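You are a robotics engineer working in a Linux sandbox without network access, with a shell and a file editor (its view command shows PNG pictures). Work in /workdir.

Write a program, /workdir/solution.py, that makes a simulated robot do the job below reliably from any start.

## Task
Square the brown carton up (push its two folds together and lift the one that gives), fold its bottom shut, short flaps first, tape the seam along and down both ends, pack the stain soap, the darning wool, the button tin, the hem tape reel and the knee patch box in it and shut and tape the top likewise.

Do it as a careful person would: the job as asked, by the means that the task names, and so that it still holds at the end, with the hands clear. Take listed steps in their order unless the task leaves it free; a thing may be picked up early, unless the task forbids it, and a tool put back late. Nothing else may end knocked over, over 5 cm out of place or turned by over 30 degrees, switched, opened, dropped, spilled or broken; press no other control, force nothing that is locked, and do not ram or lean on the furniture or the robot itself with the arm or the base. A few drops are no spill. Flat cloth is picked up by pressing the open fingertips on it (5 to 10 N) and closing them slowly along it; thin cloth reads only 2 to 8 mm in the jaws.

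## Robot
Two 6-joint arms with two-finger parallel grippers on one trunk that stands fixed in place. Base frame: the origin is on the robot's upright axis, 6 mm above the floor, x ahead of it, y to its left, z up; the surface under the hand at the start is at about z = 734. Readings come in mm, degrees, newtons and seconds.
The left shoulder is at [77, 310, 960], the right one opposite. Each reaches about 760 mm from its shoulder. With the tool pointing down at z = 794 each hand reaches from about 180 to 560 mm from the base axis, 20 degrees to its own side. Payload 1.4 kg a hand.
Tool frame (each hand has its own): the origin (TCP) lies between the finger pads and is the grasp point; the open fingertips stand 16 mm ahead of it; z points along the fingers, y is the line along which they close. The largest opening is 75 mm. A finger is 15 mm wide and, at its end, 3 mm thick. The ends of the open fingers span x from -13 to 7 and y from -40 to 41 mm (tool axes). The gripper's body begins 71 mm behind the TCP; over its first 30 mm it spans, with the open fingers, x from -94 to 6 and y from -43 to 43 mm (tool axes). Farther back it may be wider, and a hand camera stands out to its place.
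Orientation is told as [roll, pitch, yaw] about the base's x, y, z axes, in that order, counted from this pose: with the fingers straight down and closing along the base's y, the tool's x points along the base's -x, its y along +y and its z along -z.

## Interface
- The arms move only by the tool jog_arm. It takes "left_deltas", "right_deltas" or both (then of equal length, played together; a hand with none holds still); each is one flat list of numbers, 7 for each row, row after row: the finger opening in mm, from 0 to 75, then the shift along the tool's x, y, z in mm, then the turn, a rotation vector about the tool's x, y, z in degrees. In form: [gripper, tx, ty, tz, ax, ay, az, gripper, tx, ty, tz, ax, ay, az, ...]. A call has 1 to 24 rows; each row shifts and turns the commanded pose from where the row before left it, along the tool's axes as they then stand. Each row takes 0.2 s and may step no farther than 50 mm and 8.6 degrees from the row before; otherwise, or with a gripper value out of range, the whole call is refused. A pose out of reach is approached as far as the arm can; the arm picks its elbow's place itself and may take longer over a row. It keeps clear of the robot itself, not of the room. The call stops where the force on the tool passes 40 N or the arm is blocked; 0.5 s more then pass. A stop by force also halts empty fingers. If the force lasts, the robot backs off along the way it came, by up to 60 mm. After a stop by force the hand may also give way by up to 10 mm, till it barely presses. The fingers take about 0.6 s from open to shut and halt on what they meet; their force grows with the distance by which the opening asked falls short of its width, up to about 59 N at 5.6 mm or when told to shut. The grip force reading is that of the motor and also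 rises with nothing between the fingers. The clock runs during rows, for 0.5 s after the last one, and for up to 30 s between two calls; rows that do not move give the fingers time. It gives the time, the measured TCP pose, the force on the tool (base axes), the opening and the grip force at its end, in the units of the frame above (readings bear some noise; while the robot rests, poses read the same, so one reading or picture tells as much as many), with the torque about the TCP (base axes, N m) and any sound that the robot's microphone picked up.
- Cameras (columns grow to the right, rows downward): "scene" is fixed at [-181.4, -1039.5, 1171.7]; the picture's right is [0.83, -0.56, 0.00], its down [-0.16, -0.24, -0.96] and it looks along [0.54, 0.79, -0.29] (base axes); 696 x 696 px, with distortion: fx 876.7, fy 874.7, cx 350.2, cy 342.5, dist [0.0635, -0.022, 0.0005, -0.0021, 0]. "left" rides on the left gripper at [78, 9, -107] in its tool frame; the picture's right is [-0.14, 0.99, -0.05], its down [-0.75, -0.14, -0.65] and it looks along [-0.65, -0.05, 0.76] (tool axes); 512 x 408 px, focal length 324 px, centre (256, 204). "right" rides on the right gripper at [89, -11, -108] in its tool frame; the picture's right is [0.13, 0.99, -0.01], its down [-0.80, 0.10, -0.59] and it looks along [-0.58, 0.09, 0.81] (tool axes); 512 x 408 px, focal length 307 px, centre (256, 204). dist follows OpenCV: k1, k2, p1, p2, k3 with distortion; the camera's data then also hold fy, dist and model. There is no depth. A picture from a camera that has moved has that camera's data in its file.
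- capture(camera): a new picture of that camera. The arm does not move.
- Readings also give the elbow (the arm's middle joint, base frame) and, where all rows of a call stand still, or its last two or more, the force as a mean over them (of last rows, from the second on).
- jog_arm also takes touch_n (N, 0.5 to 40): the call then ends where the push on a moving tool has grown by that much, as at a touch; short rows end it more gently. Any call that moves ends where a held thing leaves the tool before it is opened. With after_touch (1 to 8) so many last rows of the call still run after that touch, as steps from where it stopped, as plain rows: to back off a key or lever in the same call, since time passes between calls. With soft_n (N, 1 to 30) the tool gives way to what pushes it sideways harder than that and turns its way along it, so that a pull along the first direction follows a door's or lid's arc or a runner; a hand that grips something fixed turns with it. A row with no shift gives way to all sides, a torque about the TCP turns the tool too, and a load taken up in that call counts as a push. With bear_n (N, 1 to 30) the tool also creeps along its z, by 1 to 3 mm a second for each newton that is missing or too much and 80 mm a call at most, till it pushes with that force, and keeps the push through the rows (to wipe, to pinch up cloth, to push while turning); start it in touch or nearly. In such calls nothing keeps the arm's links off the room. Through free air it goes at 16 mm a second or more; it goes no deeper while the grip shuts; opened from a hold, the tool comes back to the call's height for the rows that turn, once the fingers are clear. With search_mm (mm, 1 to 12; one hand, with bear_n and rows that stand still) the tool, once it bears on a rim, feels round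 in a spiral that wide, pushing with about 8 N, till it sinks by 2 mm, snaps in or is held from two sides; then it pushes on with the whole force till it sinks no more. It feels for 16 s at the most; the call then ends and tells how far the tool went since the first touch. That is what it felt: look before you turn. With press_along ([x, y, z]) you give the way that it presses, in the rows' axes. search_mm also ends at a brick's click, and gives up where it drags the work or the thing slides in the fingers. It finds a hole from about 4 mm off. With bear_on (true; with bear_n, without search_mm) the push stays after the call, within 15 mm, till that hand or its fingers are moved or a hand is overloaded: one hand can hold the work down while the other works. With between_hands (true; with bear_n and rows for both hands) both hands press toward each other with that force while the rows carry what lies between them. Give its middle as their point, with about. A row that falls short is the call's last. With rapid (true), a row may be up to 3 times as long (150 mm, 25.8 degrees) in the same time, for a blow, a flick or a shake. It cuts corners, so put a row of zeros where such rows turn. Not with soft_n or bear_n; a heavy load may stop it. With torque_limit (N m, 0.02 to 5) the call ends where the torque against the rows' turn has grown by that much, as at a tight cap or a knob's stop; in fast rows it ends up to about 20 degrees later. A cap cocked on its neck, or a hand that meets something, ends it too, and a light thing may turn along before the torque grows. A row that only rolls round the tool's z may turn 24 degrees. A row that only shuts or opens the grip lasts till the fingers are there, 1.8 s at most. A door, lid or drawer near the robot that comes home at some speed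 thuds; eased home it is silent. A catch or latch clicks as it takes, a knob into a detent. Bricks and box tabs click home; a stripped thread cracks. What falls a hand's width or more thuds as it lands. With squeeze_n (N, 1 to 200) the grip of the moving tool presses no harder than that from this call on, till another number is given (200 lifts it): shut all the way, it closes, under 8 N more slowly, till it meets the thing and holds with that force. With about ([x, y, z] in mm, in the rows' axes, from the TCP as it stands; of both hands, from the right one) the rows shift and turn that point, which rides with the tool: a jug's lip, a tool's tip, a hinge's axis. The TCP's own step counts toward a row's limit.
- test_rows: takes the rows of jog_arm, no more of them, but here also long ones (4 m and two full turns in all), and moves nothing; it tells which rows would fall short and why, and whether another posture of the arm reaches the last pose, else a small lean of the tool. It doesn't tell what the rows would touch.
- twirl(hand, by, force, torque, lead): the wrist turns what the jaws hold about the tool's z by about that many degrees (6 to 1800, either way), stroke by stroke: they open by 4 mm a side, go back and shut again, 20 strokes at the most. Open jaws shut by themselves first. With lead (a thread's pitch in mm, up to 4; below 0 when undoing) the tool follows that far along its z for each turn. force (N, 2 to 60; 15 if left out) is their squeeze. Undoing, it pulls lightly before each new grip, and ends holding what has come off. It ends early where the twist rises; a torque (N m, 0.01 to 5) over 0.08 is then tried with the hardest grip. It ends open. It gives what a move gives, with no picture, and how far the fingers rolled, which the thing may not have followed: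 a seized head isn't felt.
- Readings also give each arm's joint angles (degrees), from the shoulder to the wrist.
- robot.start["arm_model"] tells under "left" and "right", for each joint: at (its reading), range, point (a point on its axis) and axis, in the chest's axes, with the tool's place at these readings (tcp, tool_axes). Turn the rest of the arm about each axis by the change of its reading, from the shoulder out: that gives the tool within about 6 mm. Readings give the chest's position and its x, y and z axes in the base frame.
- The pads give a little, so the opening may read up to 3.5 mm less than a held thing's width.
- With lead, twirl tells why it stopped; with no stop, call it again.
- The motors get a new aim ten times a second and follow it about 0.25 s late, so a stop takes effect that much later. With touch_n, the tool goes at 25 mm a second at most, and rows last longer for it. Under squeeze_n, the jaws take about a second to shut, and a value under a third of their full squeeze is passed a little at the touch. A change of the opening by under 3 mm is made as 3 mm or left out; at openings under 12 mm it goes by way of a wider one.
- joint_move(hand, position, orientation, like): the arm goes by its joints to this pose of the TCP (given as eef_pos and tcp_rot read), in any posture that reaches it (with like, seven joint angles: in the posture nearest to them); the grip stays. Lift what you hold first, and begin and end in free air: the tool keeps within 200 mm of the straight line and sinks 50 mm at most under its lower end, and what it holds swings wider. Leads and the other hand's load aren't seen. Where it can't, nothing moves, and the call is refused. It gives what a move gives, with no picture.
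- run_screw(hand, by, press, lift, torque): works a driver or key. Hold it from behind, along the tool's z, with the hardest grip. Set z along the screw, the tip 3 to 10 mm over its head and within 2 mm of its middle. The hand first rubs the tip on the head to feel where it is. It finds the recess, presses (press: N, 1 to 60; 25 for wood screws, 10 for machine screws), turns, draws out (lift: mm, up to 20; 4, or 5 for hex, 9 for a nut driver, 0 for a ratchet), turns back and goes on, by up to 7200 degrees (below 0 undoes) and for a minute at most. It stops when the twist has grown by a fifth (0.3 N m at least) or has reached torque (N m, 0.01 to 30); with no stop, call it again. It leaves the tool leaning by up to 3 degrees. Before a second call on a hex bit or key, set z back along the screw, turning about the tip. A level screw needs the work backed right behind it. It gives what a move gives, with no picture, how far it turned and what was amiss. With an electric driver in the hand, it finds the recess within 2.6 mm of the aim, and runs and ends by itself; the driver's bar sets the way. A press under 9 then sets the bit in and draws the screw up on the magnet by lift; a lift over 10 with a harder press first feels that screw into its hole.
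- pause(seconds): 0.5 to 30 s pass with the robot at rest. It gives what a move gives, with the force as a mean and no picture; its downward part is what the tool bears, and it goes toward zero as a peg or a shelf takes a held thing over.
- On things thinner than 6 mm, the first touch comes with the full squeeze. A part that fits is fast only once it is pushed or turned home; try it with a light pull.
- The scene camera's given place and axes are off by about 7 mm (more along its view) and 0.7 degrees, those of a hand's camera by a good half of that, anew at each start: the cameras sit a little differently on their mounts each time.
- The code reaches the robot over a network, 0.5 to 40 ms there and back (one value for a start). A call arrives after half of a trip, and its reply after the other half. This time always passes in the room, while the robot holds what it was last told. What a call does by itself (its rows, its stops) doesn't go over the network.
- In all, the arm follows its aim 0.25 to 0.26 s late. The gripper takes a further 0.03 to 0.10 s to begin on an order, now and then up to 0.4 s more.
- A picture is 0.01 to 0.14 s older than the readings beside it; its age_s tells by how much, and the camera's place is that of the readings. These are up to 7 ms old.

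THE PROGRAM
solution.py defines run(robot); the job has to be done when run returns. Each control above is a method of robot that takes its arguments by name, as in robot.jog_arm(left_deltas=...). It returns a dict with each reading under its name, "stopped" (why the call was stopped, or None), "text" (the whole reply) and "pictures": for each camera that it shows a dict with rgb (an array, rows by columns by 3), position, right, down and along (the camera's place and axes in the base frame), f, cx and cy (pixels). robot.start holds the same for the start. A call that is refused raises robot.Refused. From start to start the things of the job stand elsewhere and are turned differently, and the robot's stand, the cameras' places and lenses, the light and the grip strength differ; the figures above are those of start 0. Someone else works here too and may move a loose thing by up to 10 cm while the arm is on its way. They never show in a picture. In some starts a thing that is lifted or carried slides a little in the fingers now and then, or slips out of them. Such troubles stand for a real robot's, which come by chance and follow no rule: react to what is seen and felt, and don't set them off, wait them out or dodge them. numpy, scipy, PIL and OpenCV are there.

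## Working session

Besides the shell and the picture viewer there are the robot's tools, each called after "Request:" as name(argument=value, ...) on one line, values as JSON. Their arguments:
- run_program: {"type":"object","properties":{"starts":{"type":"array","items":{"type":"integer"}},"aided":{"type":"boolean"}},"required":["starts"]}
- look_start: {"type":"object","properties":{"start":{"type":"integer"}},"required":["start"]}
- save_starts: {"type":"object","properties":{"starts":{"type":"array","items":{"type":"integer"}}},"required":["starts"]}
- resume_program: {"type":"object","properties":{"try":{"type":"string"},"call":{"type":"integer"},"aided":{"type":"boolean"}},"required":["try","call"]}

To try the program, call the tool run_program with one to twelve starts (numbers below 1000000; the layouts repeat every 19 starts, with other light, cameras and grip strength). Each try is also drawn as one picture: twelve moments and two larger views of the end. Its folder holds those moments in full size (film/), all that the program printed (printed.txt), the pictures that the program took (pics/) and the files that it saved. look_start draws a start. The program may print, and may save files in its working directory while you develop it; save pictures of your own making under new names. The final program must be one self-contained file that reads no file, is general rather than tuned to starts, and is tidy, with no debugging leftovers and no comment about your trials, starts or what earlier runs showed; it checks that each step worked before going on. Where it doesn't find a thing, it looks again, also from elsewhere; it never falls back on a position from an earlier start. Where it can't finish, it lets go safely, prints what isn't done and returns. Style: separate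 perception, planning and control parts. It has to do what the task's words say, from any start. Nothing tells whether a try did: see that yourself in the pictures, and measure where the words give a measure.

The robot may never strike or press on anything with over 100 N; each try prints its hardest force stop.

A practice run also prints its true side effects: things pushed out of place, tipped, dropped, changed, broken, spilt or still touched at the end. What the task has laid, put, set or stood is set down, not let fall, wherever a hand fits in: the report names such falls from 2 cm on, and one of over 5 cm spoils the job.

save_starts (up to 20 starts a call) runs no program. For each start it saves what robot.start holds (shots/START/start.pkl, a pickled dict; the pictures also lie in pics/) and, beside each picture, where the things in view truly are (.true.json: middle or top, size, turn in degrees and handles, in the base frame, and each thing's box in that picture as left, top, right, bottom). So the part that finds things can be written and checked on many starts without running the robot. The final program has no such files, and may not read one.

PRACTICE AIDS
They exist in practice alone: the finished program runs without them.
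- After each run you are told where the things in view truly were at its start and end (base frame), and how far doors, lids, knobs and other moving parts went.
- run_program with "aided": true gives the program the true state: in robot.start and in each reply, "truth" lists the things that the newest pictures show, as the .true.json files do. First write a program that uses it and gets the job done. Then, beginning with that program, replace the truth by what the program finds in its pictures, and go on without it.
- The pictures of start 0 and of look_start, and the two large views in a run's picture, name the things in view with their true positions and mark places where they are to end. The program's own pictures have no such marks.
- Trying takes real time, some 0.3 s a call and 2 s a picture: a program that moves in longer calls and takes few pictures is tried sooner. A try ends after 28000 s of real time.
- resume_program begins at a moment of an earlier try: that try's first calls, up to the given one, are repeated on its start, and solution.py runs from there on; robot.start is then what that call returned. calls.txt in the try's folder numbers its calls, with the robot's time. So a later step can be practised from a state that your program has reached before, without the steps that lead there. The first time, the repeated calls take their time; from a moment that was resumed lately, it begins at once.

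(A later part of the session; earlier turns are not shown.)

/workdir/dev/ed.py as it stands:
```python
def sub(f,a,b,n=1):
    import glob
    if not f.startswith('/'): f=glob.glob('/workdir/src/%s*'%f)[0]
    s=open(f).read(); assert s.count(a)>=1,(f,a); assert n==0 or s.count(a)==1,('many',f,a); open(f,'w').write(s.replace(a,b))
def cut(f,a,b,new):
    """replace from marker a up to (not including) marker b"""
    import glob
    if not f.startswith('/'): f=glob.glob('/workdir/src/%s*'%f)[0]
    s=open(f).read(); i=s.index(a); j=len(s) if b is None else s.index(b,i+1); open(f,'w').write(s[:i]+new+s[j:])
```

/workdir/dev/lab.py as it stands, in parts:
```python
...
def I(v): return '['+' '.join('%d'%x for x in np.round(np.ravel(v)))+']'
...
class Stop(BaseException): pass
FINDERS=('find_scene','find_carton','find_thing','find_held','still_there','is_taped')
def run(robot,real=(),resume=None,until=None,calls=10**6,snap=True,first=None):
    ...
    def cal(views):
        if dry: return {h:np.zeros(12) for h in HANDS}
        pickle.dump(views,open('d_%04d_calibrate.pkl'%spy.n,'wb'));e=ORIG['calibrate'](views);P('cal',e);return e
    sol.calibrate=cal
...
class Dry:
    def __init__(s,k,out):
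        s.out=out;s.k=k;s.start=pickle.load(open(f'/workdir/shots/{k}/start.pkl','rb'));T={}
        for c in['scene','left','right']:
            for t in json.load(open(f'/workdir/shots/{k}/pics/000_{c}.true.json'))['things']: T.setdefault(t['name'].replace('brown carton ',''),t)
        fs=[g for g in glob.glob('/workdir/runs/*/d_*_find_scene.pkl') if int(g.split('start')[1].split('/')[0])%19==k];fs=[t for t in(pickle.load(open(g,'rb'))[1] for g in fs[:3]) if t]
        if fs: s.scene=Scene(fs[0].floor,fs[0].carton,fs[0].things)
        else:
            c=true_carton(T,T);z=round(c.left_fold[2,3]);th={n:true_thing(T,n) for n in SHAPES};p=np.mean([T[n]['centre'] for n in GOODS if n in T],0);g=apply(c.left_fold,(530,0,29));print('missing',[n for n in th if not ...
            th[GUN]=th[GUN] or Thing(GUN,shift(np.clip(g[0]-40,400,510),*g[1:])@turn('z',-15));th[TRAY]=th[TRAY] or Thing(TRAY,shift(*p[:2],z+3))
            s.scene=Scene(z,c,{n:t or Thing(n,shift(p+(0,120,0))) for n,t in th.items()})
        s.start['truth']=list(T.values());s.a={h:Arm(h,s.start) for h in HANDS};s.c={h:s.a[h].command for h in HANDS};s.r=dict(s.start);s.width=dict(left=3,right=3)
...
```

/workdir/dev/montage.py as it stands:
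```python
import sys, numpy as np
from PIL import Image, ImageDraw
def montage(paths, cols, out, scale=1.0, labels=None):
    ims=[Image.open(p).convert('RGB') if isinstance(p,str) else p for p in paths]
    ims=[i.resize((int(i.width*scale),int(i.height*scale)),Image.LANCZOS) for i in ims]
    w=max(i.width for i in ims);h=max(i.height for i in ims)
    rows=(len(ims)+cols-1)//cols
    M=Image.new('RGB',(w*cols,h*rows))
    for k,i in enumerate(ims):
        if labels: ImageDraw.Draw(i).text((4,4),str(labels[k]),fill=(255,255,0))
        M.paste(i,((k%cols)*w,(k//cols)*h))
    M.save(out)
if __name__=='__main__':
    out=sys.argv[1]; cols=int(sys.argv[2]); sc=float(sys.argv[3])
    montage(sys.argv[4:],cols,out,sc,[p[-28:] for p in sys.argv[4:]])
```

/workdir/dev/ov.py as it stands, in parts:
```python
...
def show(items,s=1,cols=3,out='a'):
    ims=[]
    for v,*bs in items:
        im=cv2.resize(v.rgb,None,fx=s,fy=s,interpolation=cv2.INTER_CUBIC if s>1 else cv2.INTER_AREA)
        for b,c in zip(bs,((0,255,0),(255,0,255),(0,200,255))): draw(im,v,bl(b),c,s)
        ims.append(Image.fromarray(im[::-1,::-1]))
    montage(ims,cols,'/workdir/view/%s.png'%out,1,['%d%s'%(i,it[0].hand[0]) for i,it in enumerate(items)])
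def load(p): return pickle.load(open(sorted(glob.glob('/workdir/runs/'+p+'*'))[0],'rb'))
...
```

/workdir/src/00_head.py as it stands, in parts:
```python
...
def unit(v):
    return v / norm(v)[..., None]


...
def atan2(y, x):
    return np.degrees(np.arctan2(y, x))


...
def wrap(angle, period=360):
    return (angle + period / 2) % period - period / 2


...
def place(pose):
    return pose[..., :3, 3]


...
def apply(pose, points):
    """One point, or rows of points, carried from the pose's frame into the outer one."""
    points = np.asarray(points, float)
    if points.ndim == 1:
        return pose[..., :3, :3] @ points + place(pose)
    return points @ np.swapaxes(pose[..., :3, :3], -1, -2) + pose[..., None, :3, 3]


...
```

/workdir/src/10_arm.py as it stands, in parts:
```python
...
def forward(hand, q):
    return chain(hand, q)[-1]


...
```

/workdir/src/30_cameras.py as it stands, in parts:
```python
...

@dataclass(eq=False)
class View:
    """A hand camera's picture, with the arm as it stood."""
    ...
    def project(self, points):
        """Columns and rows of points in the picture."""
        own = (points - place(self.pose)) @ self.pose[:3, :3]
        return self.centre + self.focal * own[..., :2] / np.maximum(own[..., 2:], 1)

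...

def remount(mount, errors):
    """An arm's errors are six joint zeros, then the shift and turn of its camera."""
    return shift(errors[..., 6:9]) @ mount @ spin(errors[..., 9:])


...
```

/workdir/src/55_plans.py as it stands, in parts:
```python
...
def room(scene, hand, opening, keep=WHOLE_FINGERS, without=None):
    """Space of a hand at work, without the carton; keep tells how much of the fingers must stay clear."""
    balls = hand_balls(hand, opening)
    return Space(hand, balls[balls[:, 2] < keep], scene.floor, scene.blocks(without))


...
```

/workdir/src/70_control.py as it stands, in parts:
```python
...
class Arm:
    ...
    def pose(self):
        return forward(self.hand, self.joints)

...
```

```bash
cd /workdir && ls runs/*/d_*.pkl | sed 's/runs\///; s/.pkl//' | awk -F/ '{a[$1]=a[$1]" "substr($2,3)} END{for(k in a) print k":"a[k]}' | sort | sed 's/find_//g; s/still_there/st/g; s/calibrate/cal/g' && dev/py dev/ov.py 0.55 7 050_start3/d_*_find_scene; cat src/50_paths.py | head -80; grep -n "def survey_postures" -A32 src/55_plans.py; grep -n "def plan_look" -B3 -A28 src/55_plans.py
```

```text
049_start0: 0062_cal 0062_scene
049_start1: 0060_cal 0060_scene
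049_start2: 0062_cal 0062_scene
050_start3: 0059_cal 0059_scene 0065_st 0094_carton 0098_st 0125_carton 0129_st 0141_carton 0146_st 0158_carton
050_start4: 0060_cal 0060_scene 0066_st 0095_carton 0099_st 0123_carton 0128_st 0140_carton 0144_st 0151_carton 0154_st 0165_carton 0168_st
050_start5: 0060_cal 0060_scene 0066_st 0094_carton 0098_st 0123_carton 0128_st 0139_carton 0142_st 0152_carton 0157_st
050_start7: 0060_cal 0060_scene 0065_st 0093_carton 0097_st 0122_carton 0127_st 0140_carton 0144_st 0170_carton 0174_st 0201_carton 0204_st 0216_carton 0225_carton 0233_carton 0241_carton
051_start7: 0144_st 0169_carton 0173_st 0196_carton 0200_st 0206_carton 0210_st 0218_carton 0228_carton
053_start7: 0200_st 0214_carton 0218_st 0227_carton 0230_st 0240_carton 0245_st 0267_carton 0269_thing 0271_st 0281_st 0288_held 0342_carton 0342_is_taped
054_start7: 0349_st 0364_carton 0371_st 0385_carton 0391_st 0407_carton 0413_st 0429_carton
055_start7: 0348_st 0363_carton 0369_st 0384_carton 0390_st 0405_carton
056_start7: 0348_st
057_start7: 0348_st 0365_carton 0368_st 0378_carton 0380_thing 0383_st 0390_held 0402_thing 0404_thing 0408_st 0415_held 0428_thing 0430_thing 0433_st 0440_held 0441_held 0442_held 0443_held 0451_held 0457_held 0468_thing 0470_thing 0474_st 0481_held 0489_held 0500_thing 0502_thing 0505_st 0523_thing 0527_st 0534_held 0546_thing 0552_carton
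058_start7: 0555_st 0577_carton 0580_st 0602_carton 0605_st 0613_carton 0617_st 0627_carton 0631_st 0641_carton 0645_st 0655_carton 0659_st 0669_carton
059_start7: 0348_st 0374_carton 0377_st 0387_carton 0389_thing 0392_st 0399_held 0413_thing 0417_thing 0419_st 0435_thing 0439_st 0446_held 0459_thing 0461_thing 0464_st 0471_held 0482_thing 0484_thing 0486_st 0503_thing 0507_st 0514_held 0528_thing 0530_thing 0533_st 0550_thing 0554_st 0561_held 0573_thing 0577_carton 0580_st 0602_carton 0605_st 0627_carton 0630_st 0638_carton 0642_st 0652_carton 0656_st 0665_carton 0670_st 0691_carton 0693_thing 0695_st 0704_st 0711_held 0761_carton 0761_is_taped
# ============================================================== planning: free paths

@dataclass
class Space:
    """What one arm has to keep clear of."""
    hand: str
    carried: np.ndarray
    floor: float
    blocks: list
    other: tuple = None

    def besides(self, blocks):
        return replace(self, blocks=self.blocks + blocks)

    def clearance(self, q):
        centres, radii = arm_balls(self.hand, q, self.carried)
        gap = np.minimum(centres[..., 2] - self.floor, block_distance(centres, BODY + self.blocks))
        if self.other is not None:
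            there, size = self.other
            squares = (centres**2).sum(-1)[..., None] + (there**2).sum(-1)[..., None, :]
            apart = np.sqrt(np.abs(squares - 2 * centres @ np.swapaxes(there, -1, -2))) - size
            gap = np.minimum(gap, apart.min(-1) - 30)
        wrist_ahead = 264 * sin(q[..., 1]) + 252 * cos(q[..., 1] + q[..., 2] - 14) + 74 * cos(q[..., 1:4].sum(-1))
        return np.minimum((gap - radii).min(-1), wrist_ahead - 40)

    def ease(self, tools, enough=15):
        """The lesser of the joints' room (degrees) and the clearance (mm) at each tool pose."""
        q = inverse(self.hand, tools)
        return np.minimum(np.minimum(joint_room(q) - 3, self.clearance(q)), enough)

    def least(self, *tools, enough=12):
        """For each trial, along the first axis, the least ease of all its poses."""
        return np.min([self.ease(poses, enough).reshape(len(poses), -1).min(1) for poses in tools], 0)


def free_path(space, start, goal, wanted=25):
    """Joint angles at the corners of a clear path, by two growing trees."""
    reach = vec(8, 8, 7, 5, 4, 3)
    ends = space.clearance(np.array([start, goal])) - 2

    def clear(a, b):
        q = np.linspace(a, b, int(norm((b - a) * reach) / 10) + 2)
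        need = np.minimum(ends[0] + .12 * norm((q - start) * reach), ends[1] + .12 * norm((q - goal) * reach))
        return (space.clearance(q) >= np.minimum(need, wanted)).all()

    def straighten(path):
        kept, k = [path[0]], 0
        while k < len(path) - 1:
            k = next((j for j in range(len(path) - 1, k + 1, -1) if clear(path[k], path[j])), k + 1)
            kept.append(path[k])
        return kept

    if clear(start, goal):
        return [start, goal]
    rng = np.random.default_rng(0)
    trees = ([[start]], [[goal]])
    for k in range(1500):
        target = start + rng.random() * (goal - start) + rng.normal(size=6) * min(8 + k / 4, 45)
        target = np.clip(target, LOWEST + 6, HIGHEST - 6)
        branch = min(trees[k % 2], key=lambda b: norm((b[-1] - target) * reach))
        step = target - branch[-1]
        new = branch[-1] + step * min(1, rng.uniform(40, 200) / norm(step * reach))
        if not clear(branch[-1], new):
            continue
        trees[k % 2].append(branch + [new])
        facing = min(trees[1 - k % 2], key=lambda b: norm((b[-1] - new) * reach))
        if clear(new, facing[-1]):
            path = straighten(branch + [new] + facing[::-1])
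            path = [q for a, b in zip(path, path[1:]) for q in np.linspace(a, b, 4, endpoint=False)] + path[-1:]
            return straighten(path[::-1])[::1 if k % 2 else -1]
    raise Trouble(f'the {space.hand} arm has no clear way')
31:def survey_postures(space, mount, start, count, seed):
32-    """Postures as unlike as can be from which the camera sees the table, in a short order."""
33-    hand = space.hand
34-    q = np.random.default_rng(seed).uniform((-55, -35, -50, -30, -60, -100), (55, 50, 45, 82, 60, 100), (12000, 6))
35-    camera = forward(hand, q) @ mount
36-    sight = axis(camera @ turn('x', PAST_FINGERS), 'z')
37-    distance = (place(camera)[:, 2] - TABLE_AT_MOST) / np.maximum(-sight[:, 2], .01)
38-    seen = place(camera) + distance[:, None] * sight
39-    fit = ((distance < 480) & (sight[:, 2] < -.5) & (np.abs(seen[:, 0] - 530) < 140) & (place(camera)[:, 0] > 150)
40-           & (np.abs(seen[:, 1] - (0 if hand == 'left' else -230)) < (220 if hand == 'left' else 340)))
41-    q = q[fit]
42-    q = q[space.clearance(q) > 40]
43-    chosen = [q[0]]
44-    while len(chosen) < count:
45-        chosen.append(q[norm((q[:, None] - chosen) / q.std(0)).min(1).argmax()])
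46-    ordered = [start]
47-    while chosen:
48-        ordered.append(chosen.pop(np.abs(chosen - ordered[-1]).sum(1).argmin()))
49-    return forward(hand, np.array(ordered[1:]))
50-
51-
52-def plan_look(space, mount, target, azimuth, elevation, distance, present):
53-    """Tool pose whose camera sees the target past the fingers from about that direction; the present one if it will do."""
54-    def tool(x):
55-        sight = shift(target) @ pointing(180 + x[..., 0], x[..., 1], x[..., 2]) @ shift(0, 0, -x[..., 3])
56-        return sight @ turn('x', -PAST_FINGERS) @ inv(mount)
57-
58-    def score(x):
59-        off = (x[:, [0, 1, 3]] - (azimuth, elevation, distance)) / (12 / cos(elevation), 8, distance / 12)
60-        return space.ease(tool(x), 20) - (off**2).sum(1) - np.abs(inverse(space.hand, tool(x))[:, 5]) / 30
61-
62-    starts = [(azimuth, elevation, roll, distance) for roll in range(0, 360, 45)]
63-    best = tool(settle(score, (20, 10, 25, 30), starts, 'look', -25, rounds=6))
49-    return forward(hand, np.array(ordered[1:]))
50-
51-
52:def plan_look(space, mount, target, azimuth, elevation, distance, present):
53-    """Tool pose whose camera sees the target past the fingers from about that direction; the present one if it will do."""
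54-    def tool(x):
55-        sight = shift(target) @ pointing(180 + x[..., 0], x[..., 1], x[..., 2]) @ shift(0, 0, -x[..., 3])
56-        return sight @ turn('x', -PAST_FINGERS) @ inv(mount)
57-
58-    def score(x):
59-        off = (x[:, [0, 1, 3]] - (azimuth, elevation, distance)) / (12 / cos(elevation), 8, distance / 12)
60-        return space.ease(tool(x), 20) - (off**2).sum(1) - np.abs(inverse(space.hand, tool(x))[:, 5]) / 30
61-
62-    starts = [(azimuth, elevation, roll, distance) for roll in range(0, 360, 45)]
63-    best = tool(settle(score, (20, 10, 25, 30), starts, 'look', -25, rounds=6))
64-    facing = unit(apply(inv(present @ mount @ turn('x', PAST_FINGERS)), target))[2] > cos(8)
65-    return present if facing and norm(place(present @ mount) - place(best @ mount)) < distance / 5 else best
66-
67-
68-def way_out(space, pose, direction, steps):
69-    """Poses, one after another, that draw the fingertips away in a direction, turning the hand as needed."""
70-    way = [pose]
71-    for step in steps:
72-        def moved(x, tip=apply(way[-1], TIP), step=step):
73-            return shift(tip + step * direction + x[..., :3]) @ spin(x[..., 3:]) @ shift(-tip) @ way[-1]
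74-
75-        def score(x):
76-            cost = .15 * norm(x[:, :3]) + .2 * norm(x[:, 3:]) + np.abs(x[:, :3] @ direction)
77-            return space.ease(moved(x), 10) - cost
78-
79-        way.append(moved(best_of(score, vec(1, 1, 1, .5, .5, .5) * step / 5, rounds=6, count=80)[0]))
80-    return np.array(way)
```

View /workdir/view/a.png

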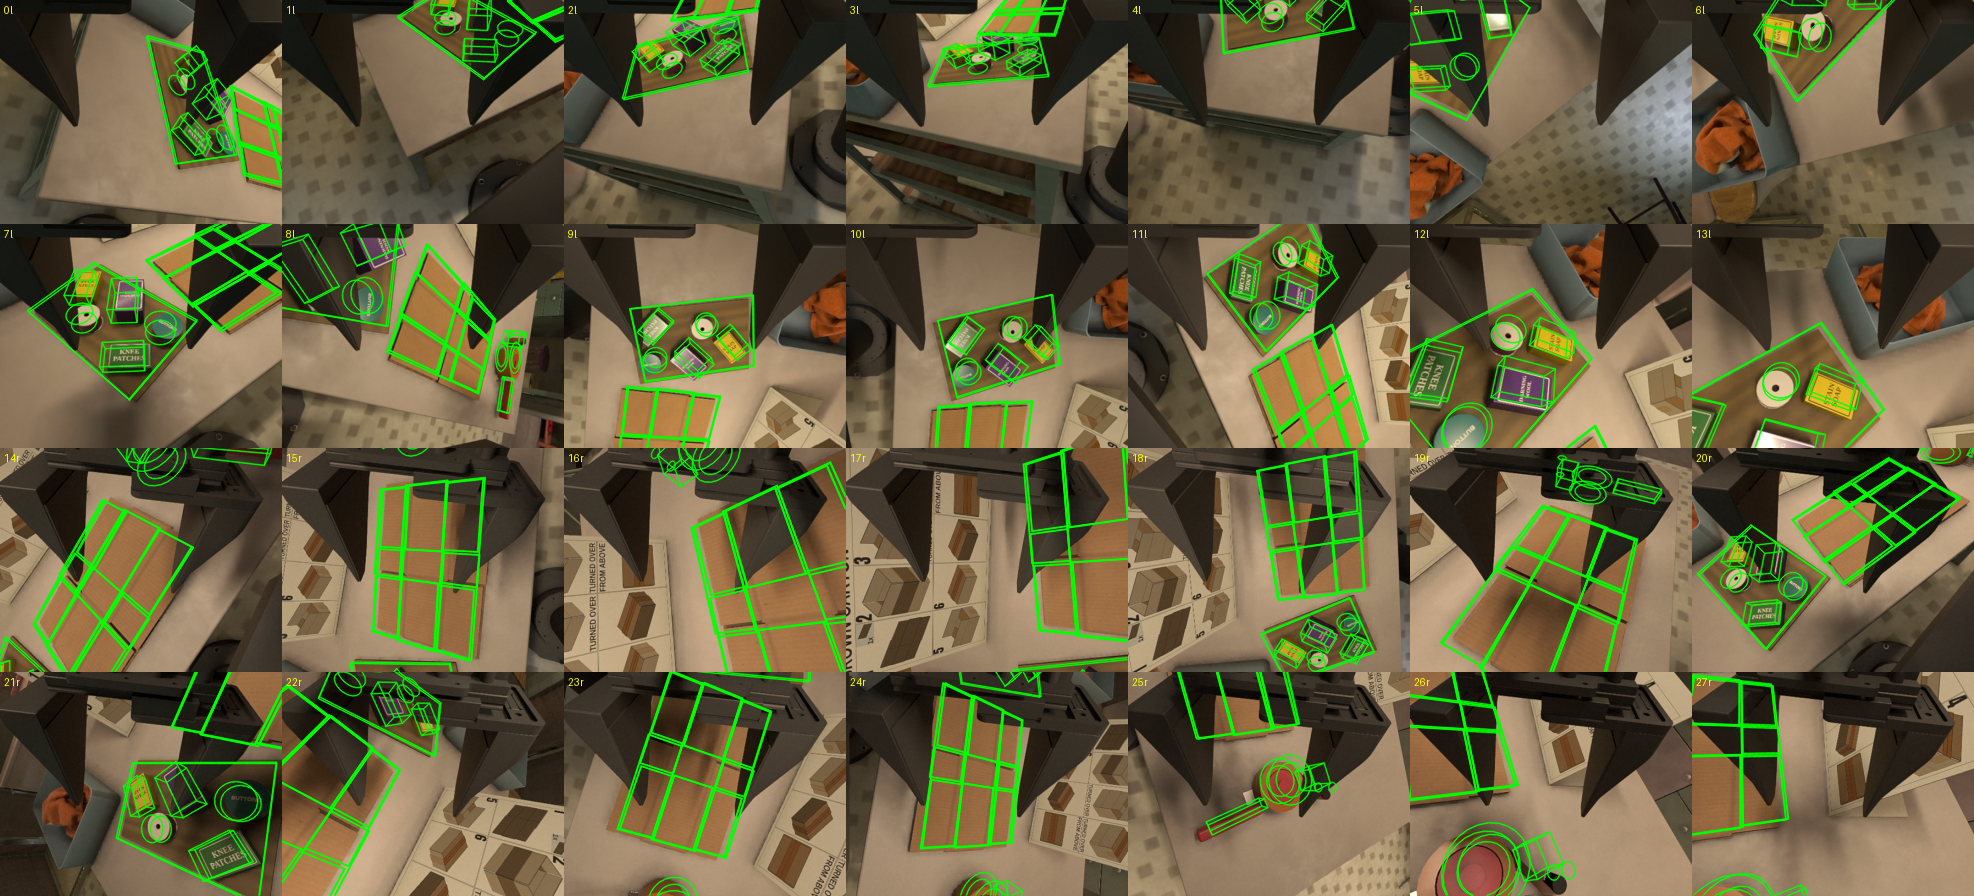

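```bash
cd /workdir && cat > dev/x2.py <<'E'
from ov import *
it=[]
for p in sys.argv[3:]:
    a,t=load(p);it+=[(v,) for v in a[0]]
show(it,float(sys.argv[1]),int(sys.argv[2]))
E
dev/py dev/x2.py 0.9 4 050_start4/d_0095 050_start5/d_0123 059_start7/d_0374 059_start7/d_0602 059_start7/d_0665 059_start7/d_0691 059_start7/d_0761 059_start7/d_0580
```

```text
(no output)
```

View /workdir/view/a.png

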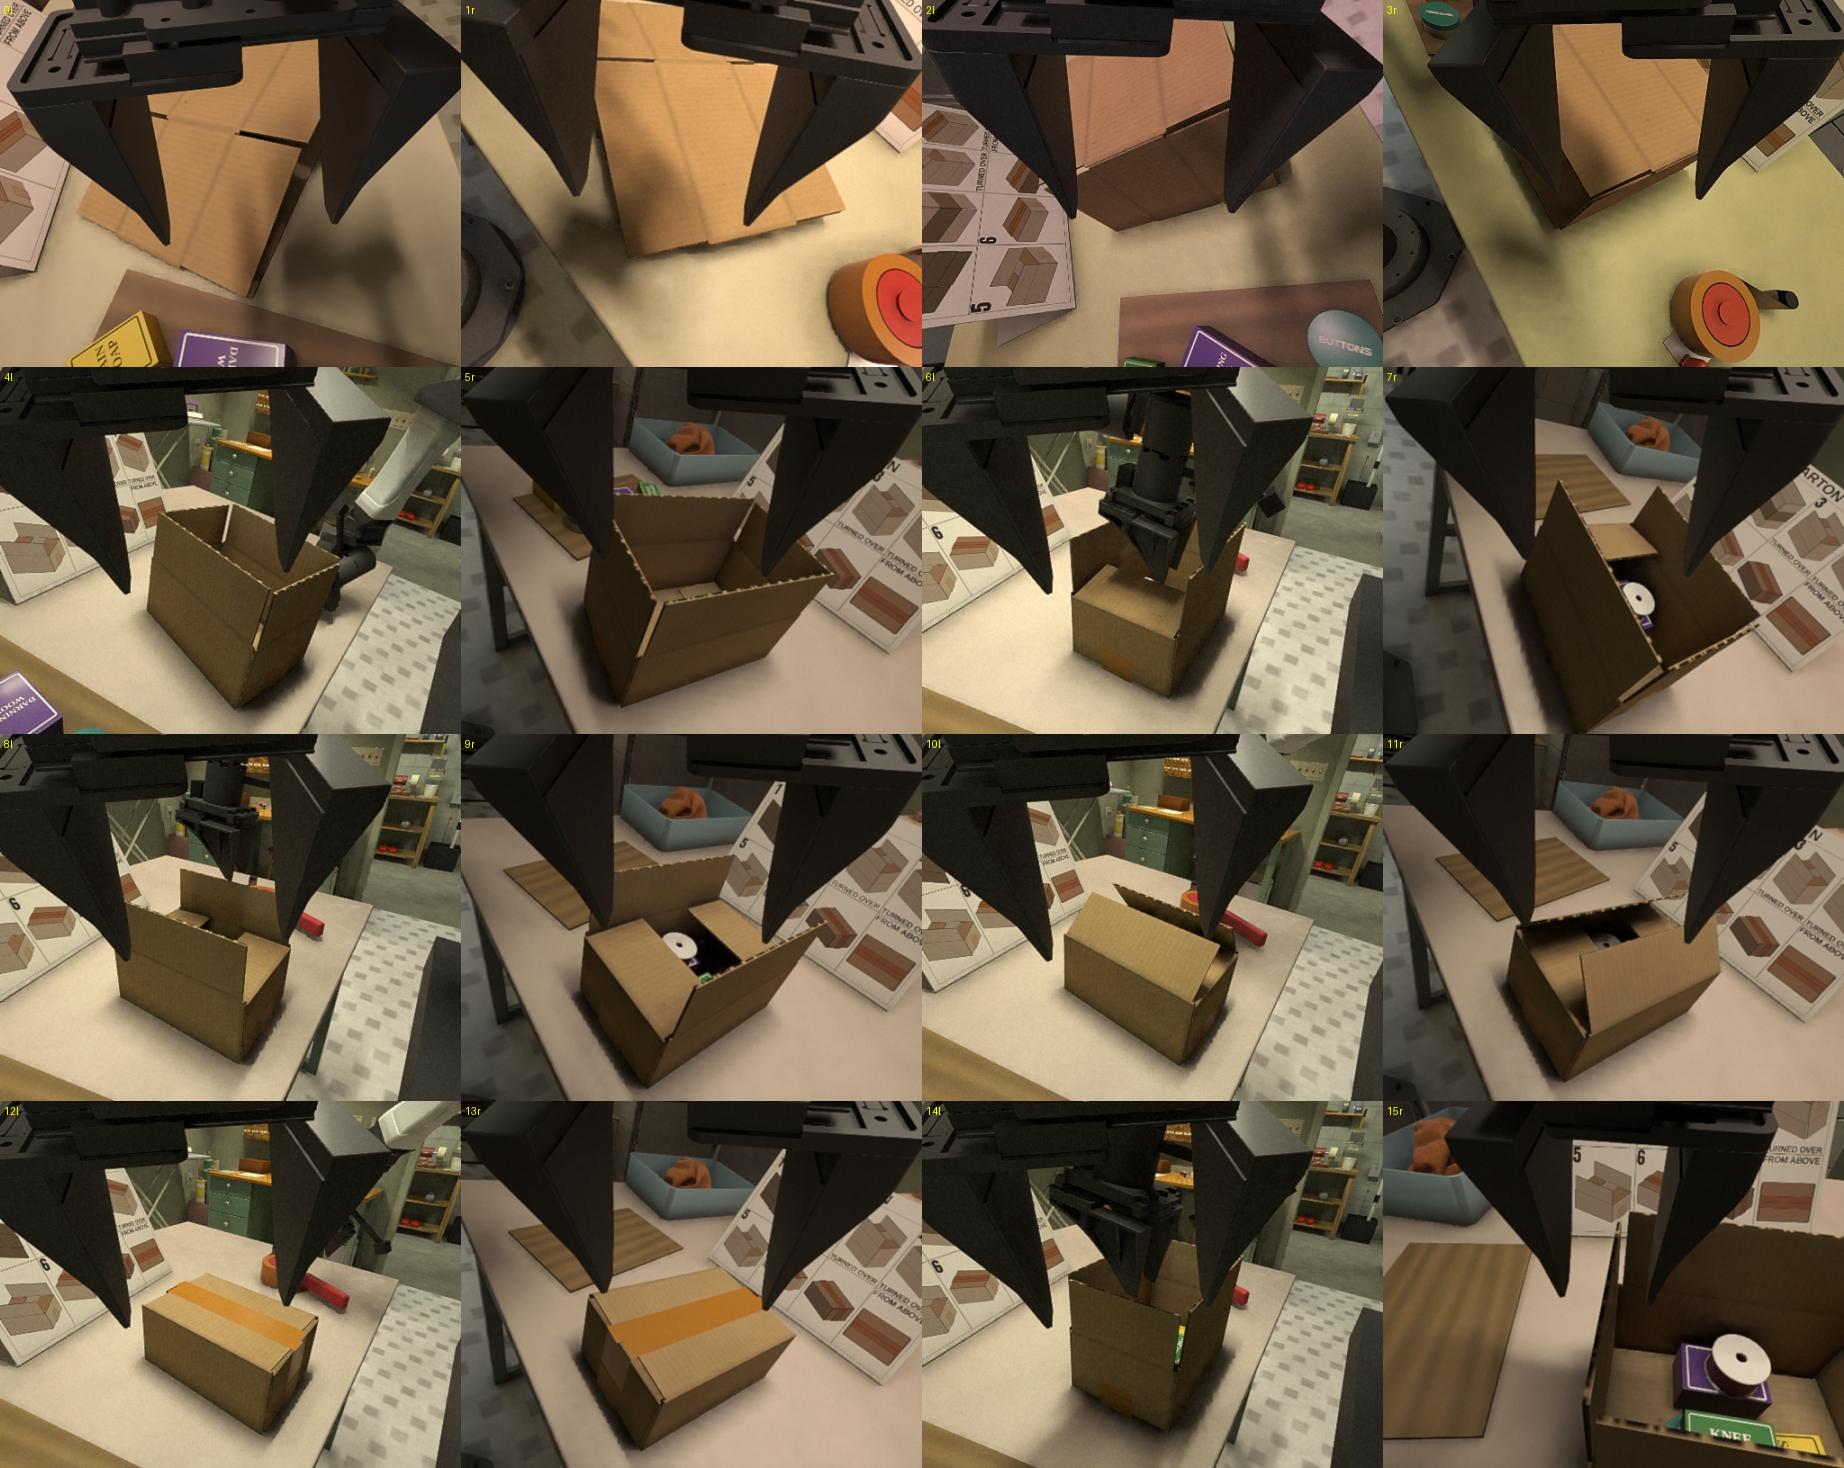

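```bash
cd /workdir; grep -n "def view" -B1 -A12 src/70_control.py; grep -n "def other_arm" -A6 src/70_control.py; cat dev/sol.py; cat > dev/x3.py <<'E'
from ov import *
# visual hull of the fingers from surveys
S=sorted(glob.glob('/workdir/runs/*/d_*_find_scene.pkl'));M=[]
for p in S:
    (V,),t=pickle.load(open(p,'rb'))
    for h in HANDS:
        vs=[v for v in V if v.hand==h];im=np.percentile([v.rgb for v in vs],75,axis=0).astype(np.uint8);M.append(replace(vs[0],rgb=im))
pickle.dump(M,open('/tmp/med.pkl','wb'))
for m in M: print(m.hand,I(place(m.mount)),round(m.focal),m.opening,end='; ')
E
dev/py dev/x3.py
cat > dev/x4.py <<'E'
from ov import *
M=pickle.load(open('/tmp/med.pkl','rb'))[::1]
M=[M[i] for i in (0,1,4,5,6,7,8,9)]+load('059_start7/d_0580')[0][0][1:]+load('059_start7/d_0348')[0][0]+load('059_start7/d_0392')[0][0]
FINGER=np.array([(8,-1,18),(-9,-1,18),(8,5,18),(-9,5,18),(9,-2,-66),(-50,-2,-66),(9,24,-60),(-50,24,-60),(-24,-2,-22)])
it=[]
for v in M:
    im=v.rgb.copy();T=v.pose@inv(v.mount)
    for pts in [(FINGER+Y*v.opening/2)*(1,s,1) for s in(1,-1)]+[CORNERS*(52,95,10)+(-42,0,-72)]:
        h=cv2.convexHull(np.int32(v.project(apply(T,pts))));cv2.polylines(im,[h],True,(0,255,0),1)
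    it.append((replace(v,rgb=np.uint8(255*(im/255)**.7)),))
show(it,.8,4)
E
dev/py dev/x4.py
```

```text
163-
164:    def view(self, hand):
165-        arm = self.arms[hand]
166-        picture = self.robot.capture(camera=hand)['pictures'][hand]
167-        read = inverse(hand, told_pose(picture) @ inv(arm.told_mount))
168-        return View(hand, np.uint8(picture['rgb']), picture['f'], vec(picture['cx'], picture['cy']) - .5,
169-                    true_joints(hand, read, arm.lag, arm.zero), arm.mount, arm.gap, self.other_arm(hand))
170-
171-    def travel(self, space, goal, opening=None):
172-        """Go through free air to a tool pose."""
173-        hand = space.hand
174-        pace = 20 if self.arms[hand].held else 32
175-        corners = free_path(space, inverse(hand, self.arms[hand].aim), inverse(hand, goal))
176-        way = []
160:    def other_arm(self, hand):
161-        other = self.arms[OTHER[hand]]
162-        return arm_balls(other.hand, other.joints, other.balls(other.gap))
163-
164-    def view(self, hand):
165-        arm = self.arms[hand]
166-        picture = self.robot.capture(camera=hand)['pictures'][hand]
import glob as _g
for _f in sorted(_g.glob('/workdir/src/*.py')): exec(compile(open(_f).read(),_f,'exec'))
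np.set_printoptions(precision=1,suppress=True,linewidth=200)
left [76 11 -104] 324 75.1; right [85 -13 -107] 307 75.1; left [81 10 -99] 334 75.1; right [85 -11 -112] 322 75.1; left [80 16 -107] 317 75.0; right [80 -5 -108] 311 75.0; left [76 4 -104] 369 74.9; right [80 -9 -106] 317 74.9; left [80 14 -111] 351 74.9; right [81 -12 -107] 349 74.9; left [75 15 -98] 305 74.9; right [78 -11 -109] 298 74.9; left [93 5 -109] 344 74.9; right [85 -13 -107] 337 74.9; 
```

View /workdir/view/a.png

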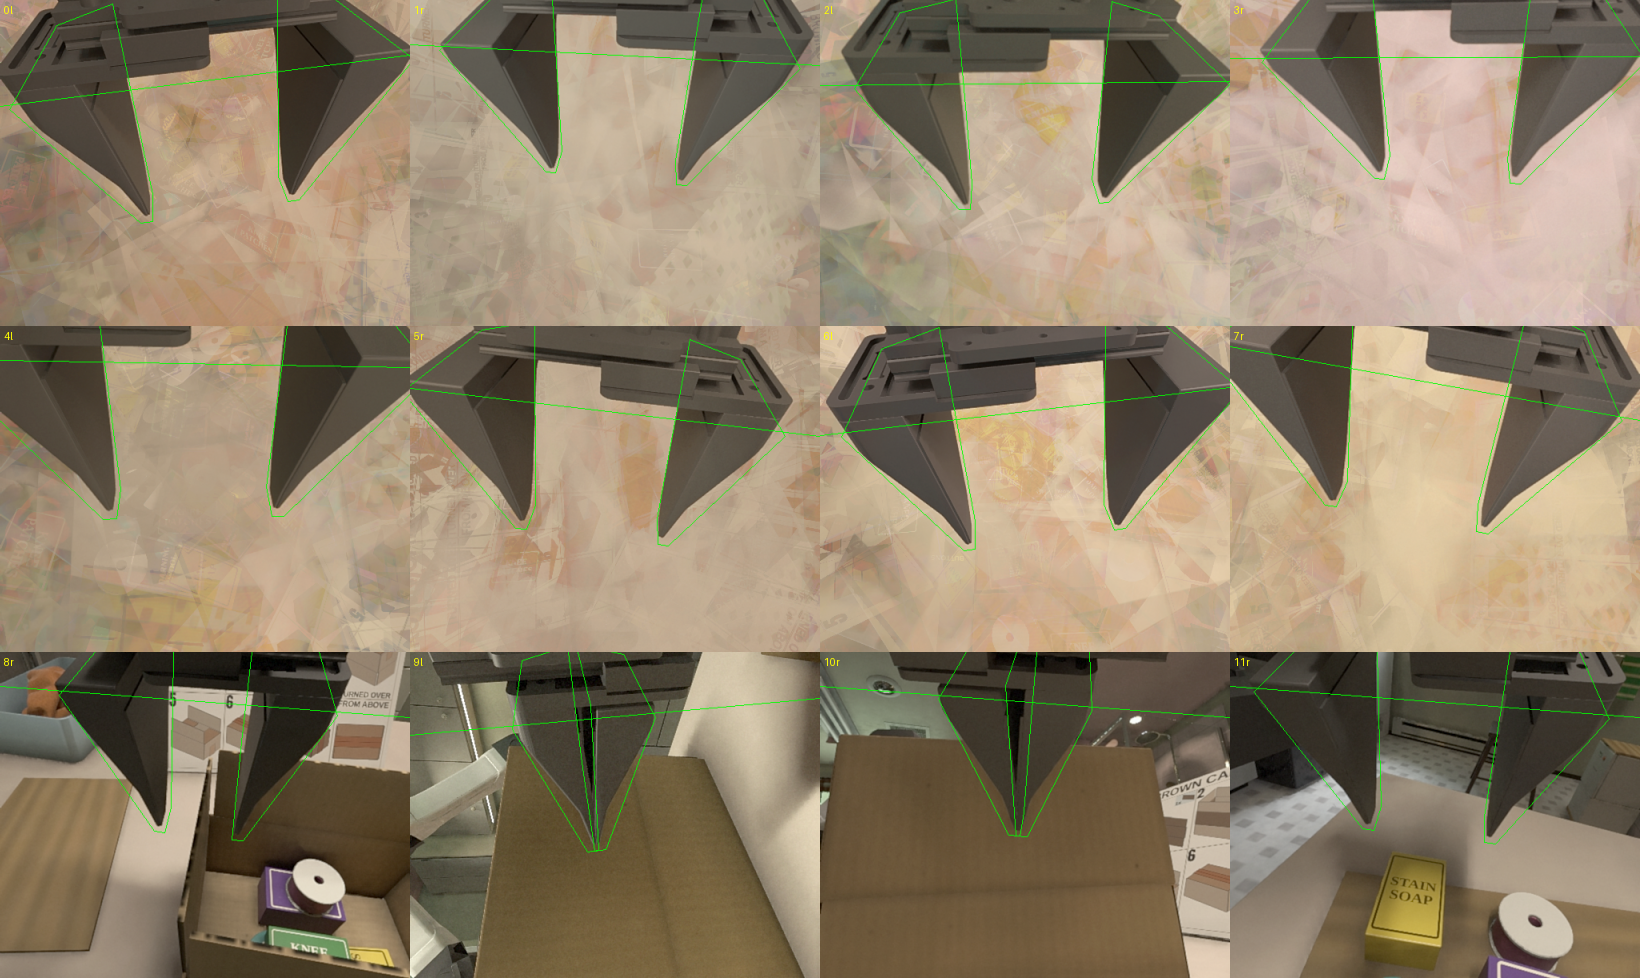

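```bash
cd /workdir && cat > dev/x5.py <<'E'
from ed import *
cut('30','@dataclass(eq=False)\nclass View','def remount','''FINGER = np.array([(8, -1, 18), (-9, -1, 18), (8, 5, 18), (9, -2, -66), (-50, -2, -66), (9, 24, -60), (-50, 24, -60)])
RAIL = CORNERS * (52, 95, 10) + (-42, 0, -75)
SLANTS = 12


class Picture:
    """Has rgb, focal, centre, pose, and free: the pixels that show the room."""

    def project(self, points):
        """Columns and rows of points in the picture."""
        own = (points - place(self.pose)) @ self.pose[:3, :3]
        return self.centre + self.focal * own[..., :2] / np.maximum(own[..., 2:], 1)

    def rays(self, pixels):
        return unit(np.c_[(pixels - self.centre) / self.focal, np.ones(len(pixels))])

    def outline(self, points):
        return cv2.convexHull(np.int32(np.clip(self.project(points), -5000, 5000)))

    @cached_property
    def edges(self):
        """For each slant, the distance from each pixel to the nearest edge of about that slant, in quarter pixels."""
        smooth = cv2.GaussianBlur(np.log(self.rgb + np.float32(40)), (0, 0), 1)
        channels = cv2.transform(smooth, np.array([[1, 1, 1], [3, -3, 0], [1.2, 1.2, -2.4]]) / 3)
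        dx, dy = cv2.Sobel(channels, -1, 1, 0), cv2.Sobel(channels, -1, 0, 1)
        xx, xy, yy = (np.einsum('ijk,ijk->ij', a, b) for a, b in ((dx, dx), (dx, dy), (dy, dy)))
        across = atan2(cv2.GaussianBlur(2 * xy, (0, 0), 1.5), cv2.GaussianBlur(xx - yy, (0, 0), 1.5)) / 2
        strength = 1000 * np.sqrt(xx + yy)
        grain = max(np.percentile(strength[self.free], 30), 15)
        ridges = cv2.Canny(np.int16(strength * cos(across)), np.int16(strength * sin(across)), 3 * grain, 5 * grain,
                           L2gradient=True)
        rows, columns = np.nonzero(ridges * self.free)
        distances = np.ones((SLANTS, *ridges.shape), np.uint8)
        for k, plain in enumerate(distances):
            like = np.abs(wrap(across[rows, columns] + 90 - 180 * k / SLANTS, 180)) < 15
            plain[rows[like], columns[like]] = 0
            plain[:] = np.minimum(cv2.distanceTransform(plain, cv2.DIST_L2, 3), 60) * 4
        return distances


@dataclass(eq=False)
class View(Picture):
    """A hand camera's picture, with the arm as it stood."""
    hand: str
    rgb: np.ndarray
    focal: float
    centre: np.ndarray
    joints: np.ndarray
    mount: np.ndarray
    opening: float
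    other: tuple

    @cached_property
    def pose(self):
        return forward(self.hand, self.joints) @ self.mount

    @cached_property
    def free(self):
        free = np.ones(self.rgb.shape[:2], np.uint8)
        finger = FINGER + Y * self.opening / 2
        for part in (RAIL, finger, finger * (1, -1, 1)):
            cv2.fillConvexPoly(free, self.outline(apply(self.pose @ inv(self.mount), part)), 0)
        return cv2.erode(free, np.ones((9, 9))) > 0

    def corrected(self, errors):
        return replace(self, joints=self.joints + errors[..., :6], mount=remount(self.mount, errors))


''')
E
dev/py dev/x5.py; cat > dev/x4.py <<'E'
from ov import *
it=[]
for p in '050_start4/d_0095 050_start5/d_0123 059_start7/d_0602 059_start7/d_0691 050_start3/d_0141 059_start7/d_0389 059_start7/d_0573'.split():
  for v in load(p)[0][0]:
    t=time.time();e=v.edges.min(0)==0;im=v.rgb.copy();im[e]=(0,255,255);it.append((replace(v,rgb=im),))
print(time.time()-t)
show(it,.9,4)
E
dev/py dev/x4.py
```

```text
0.032756805419921875
```

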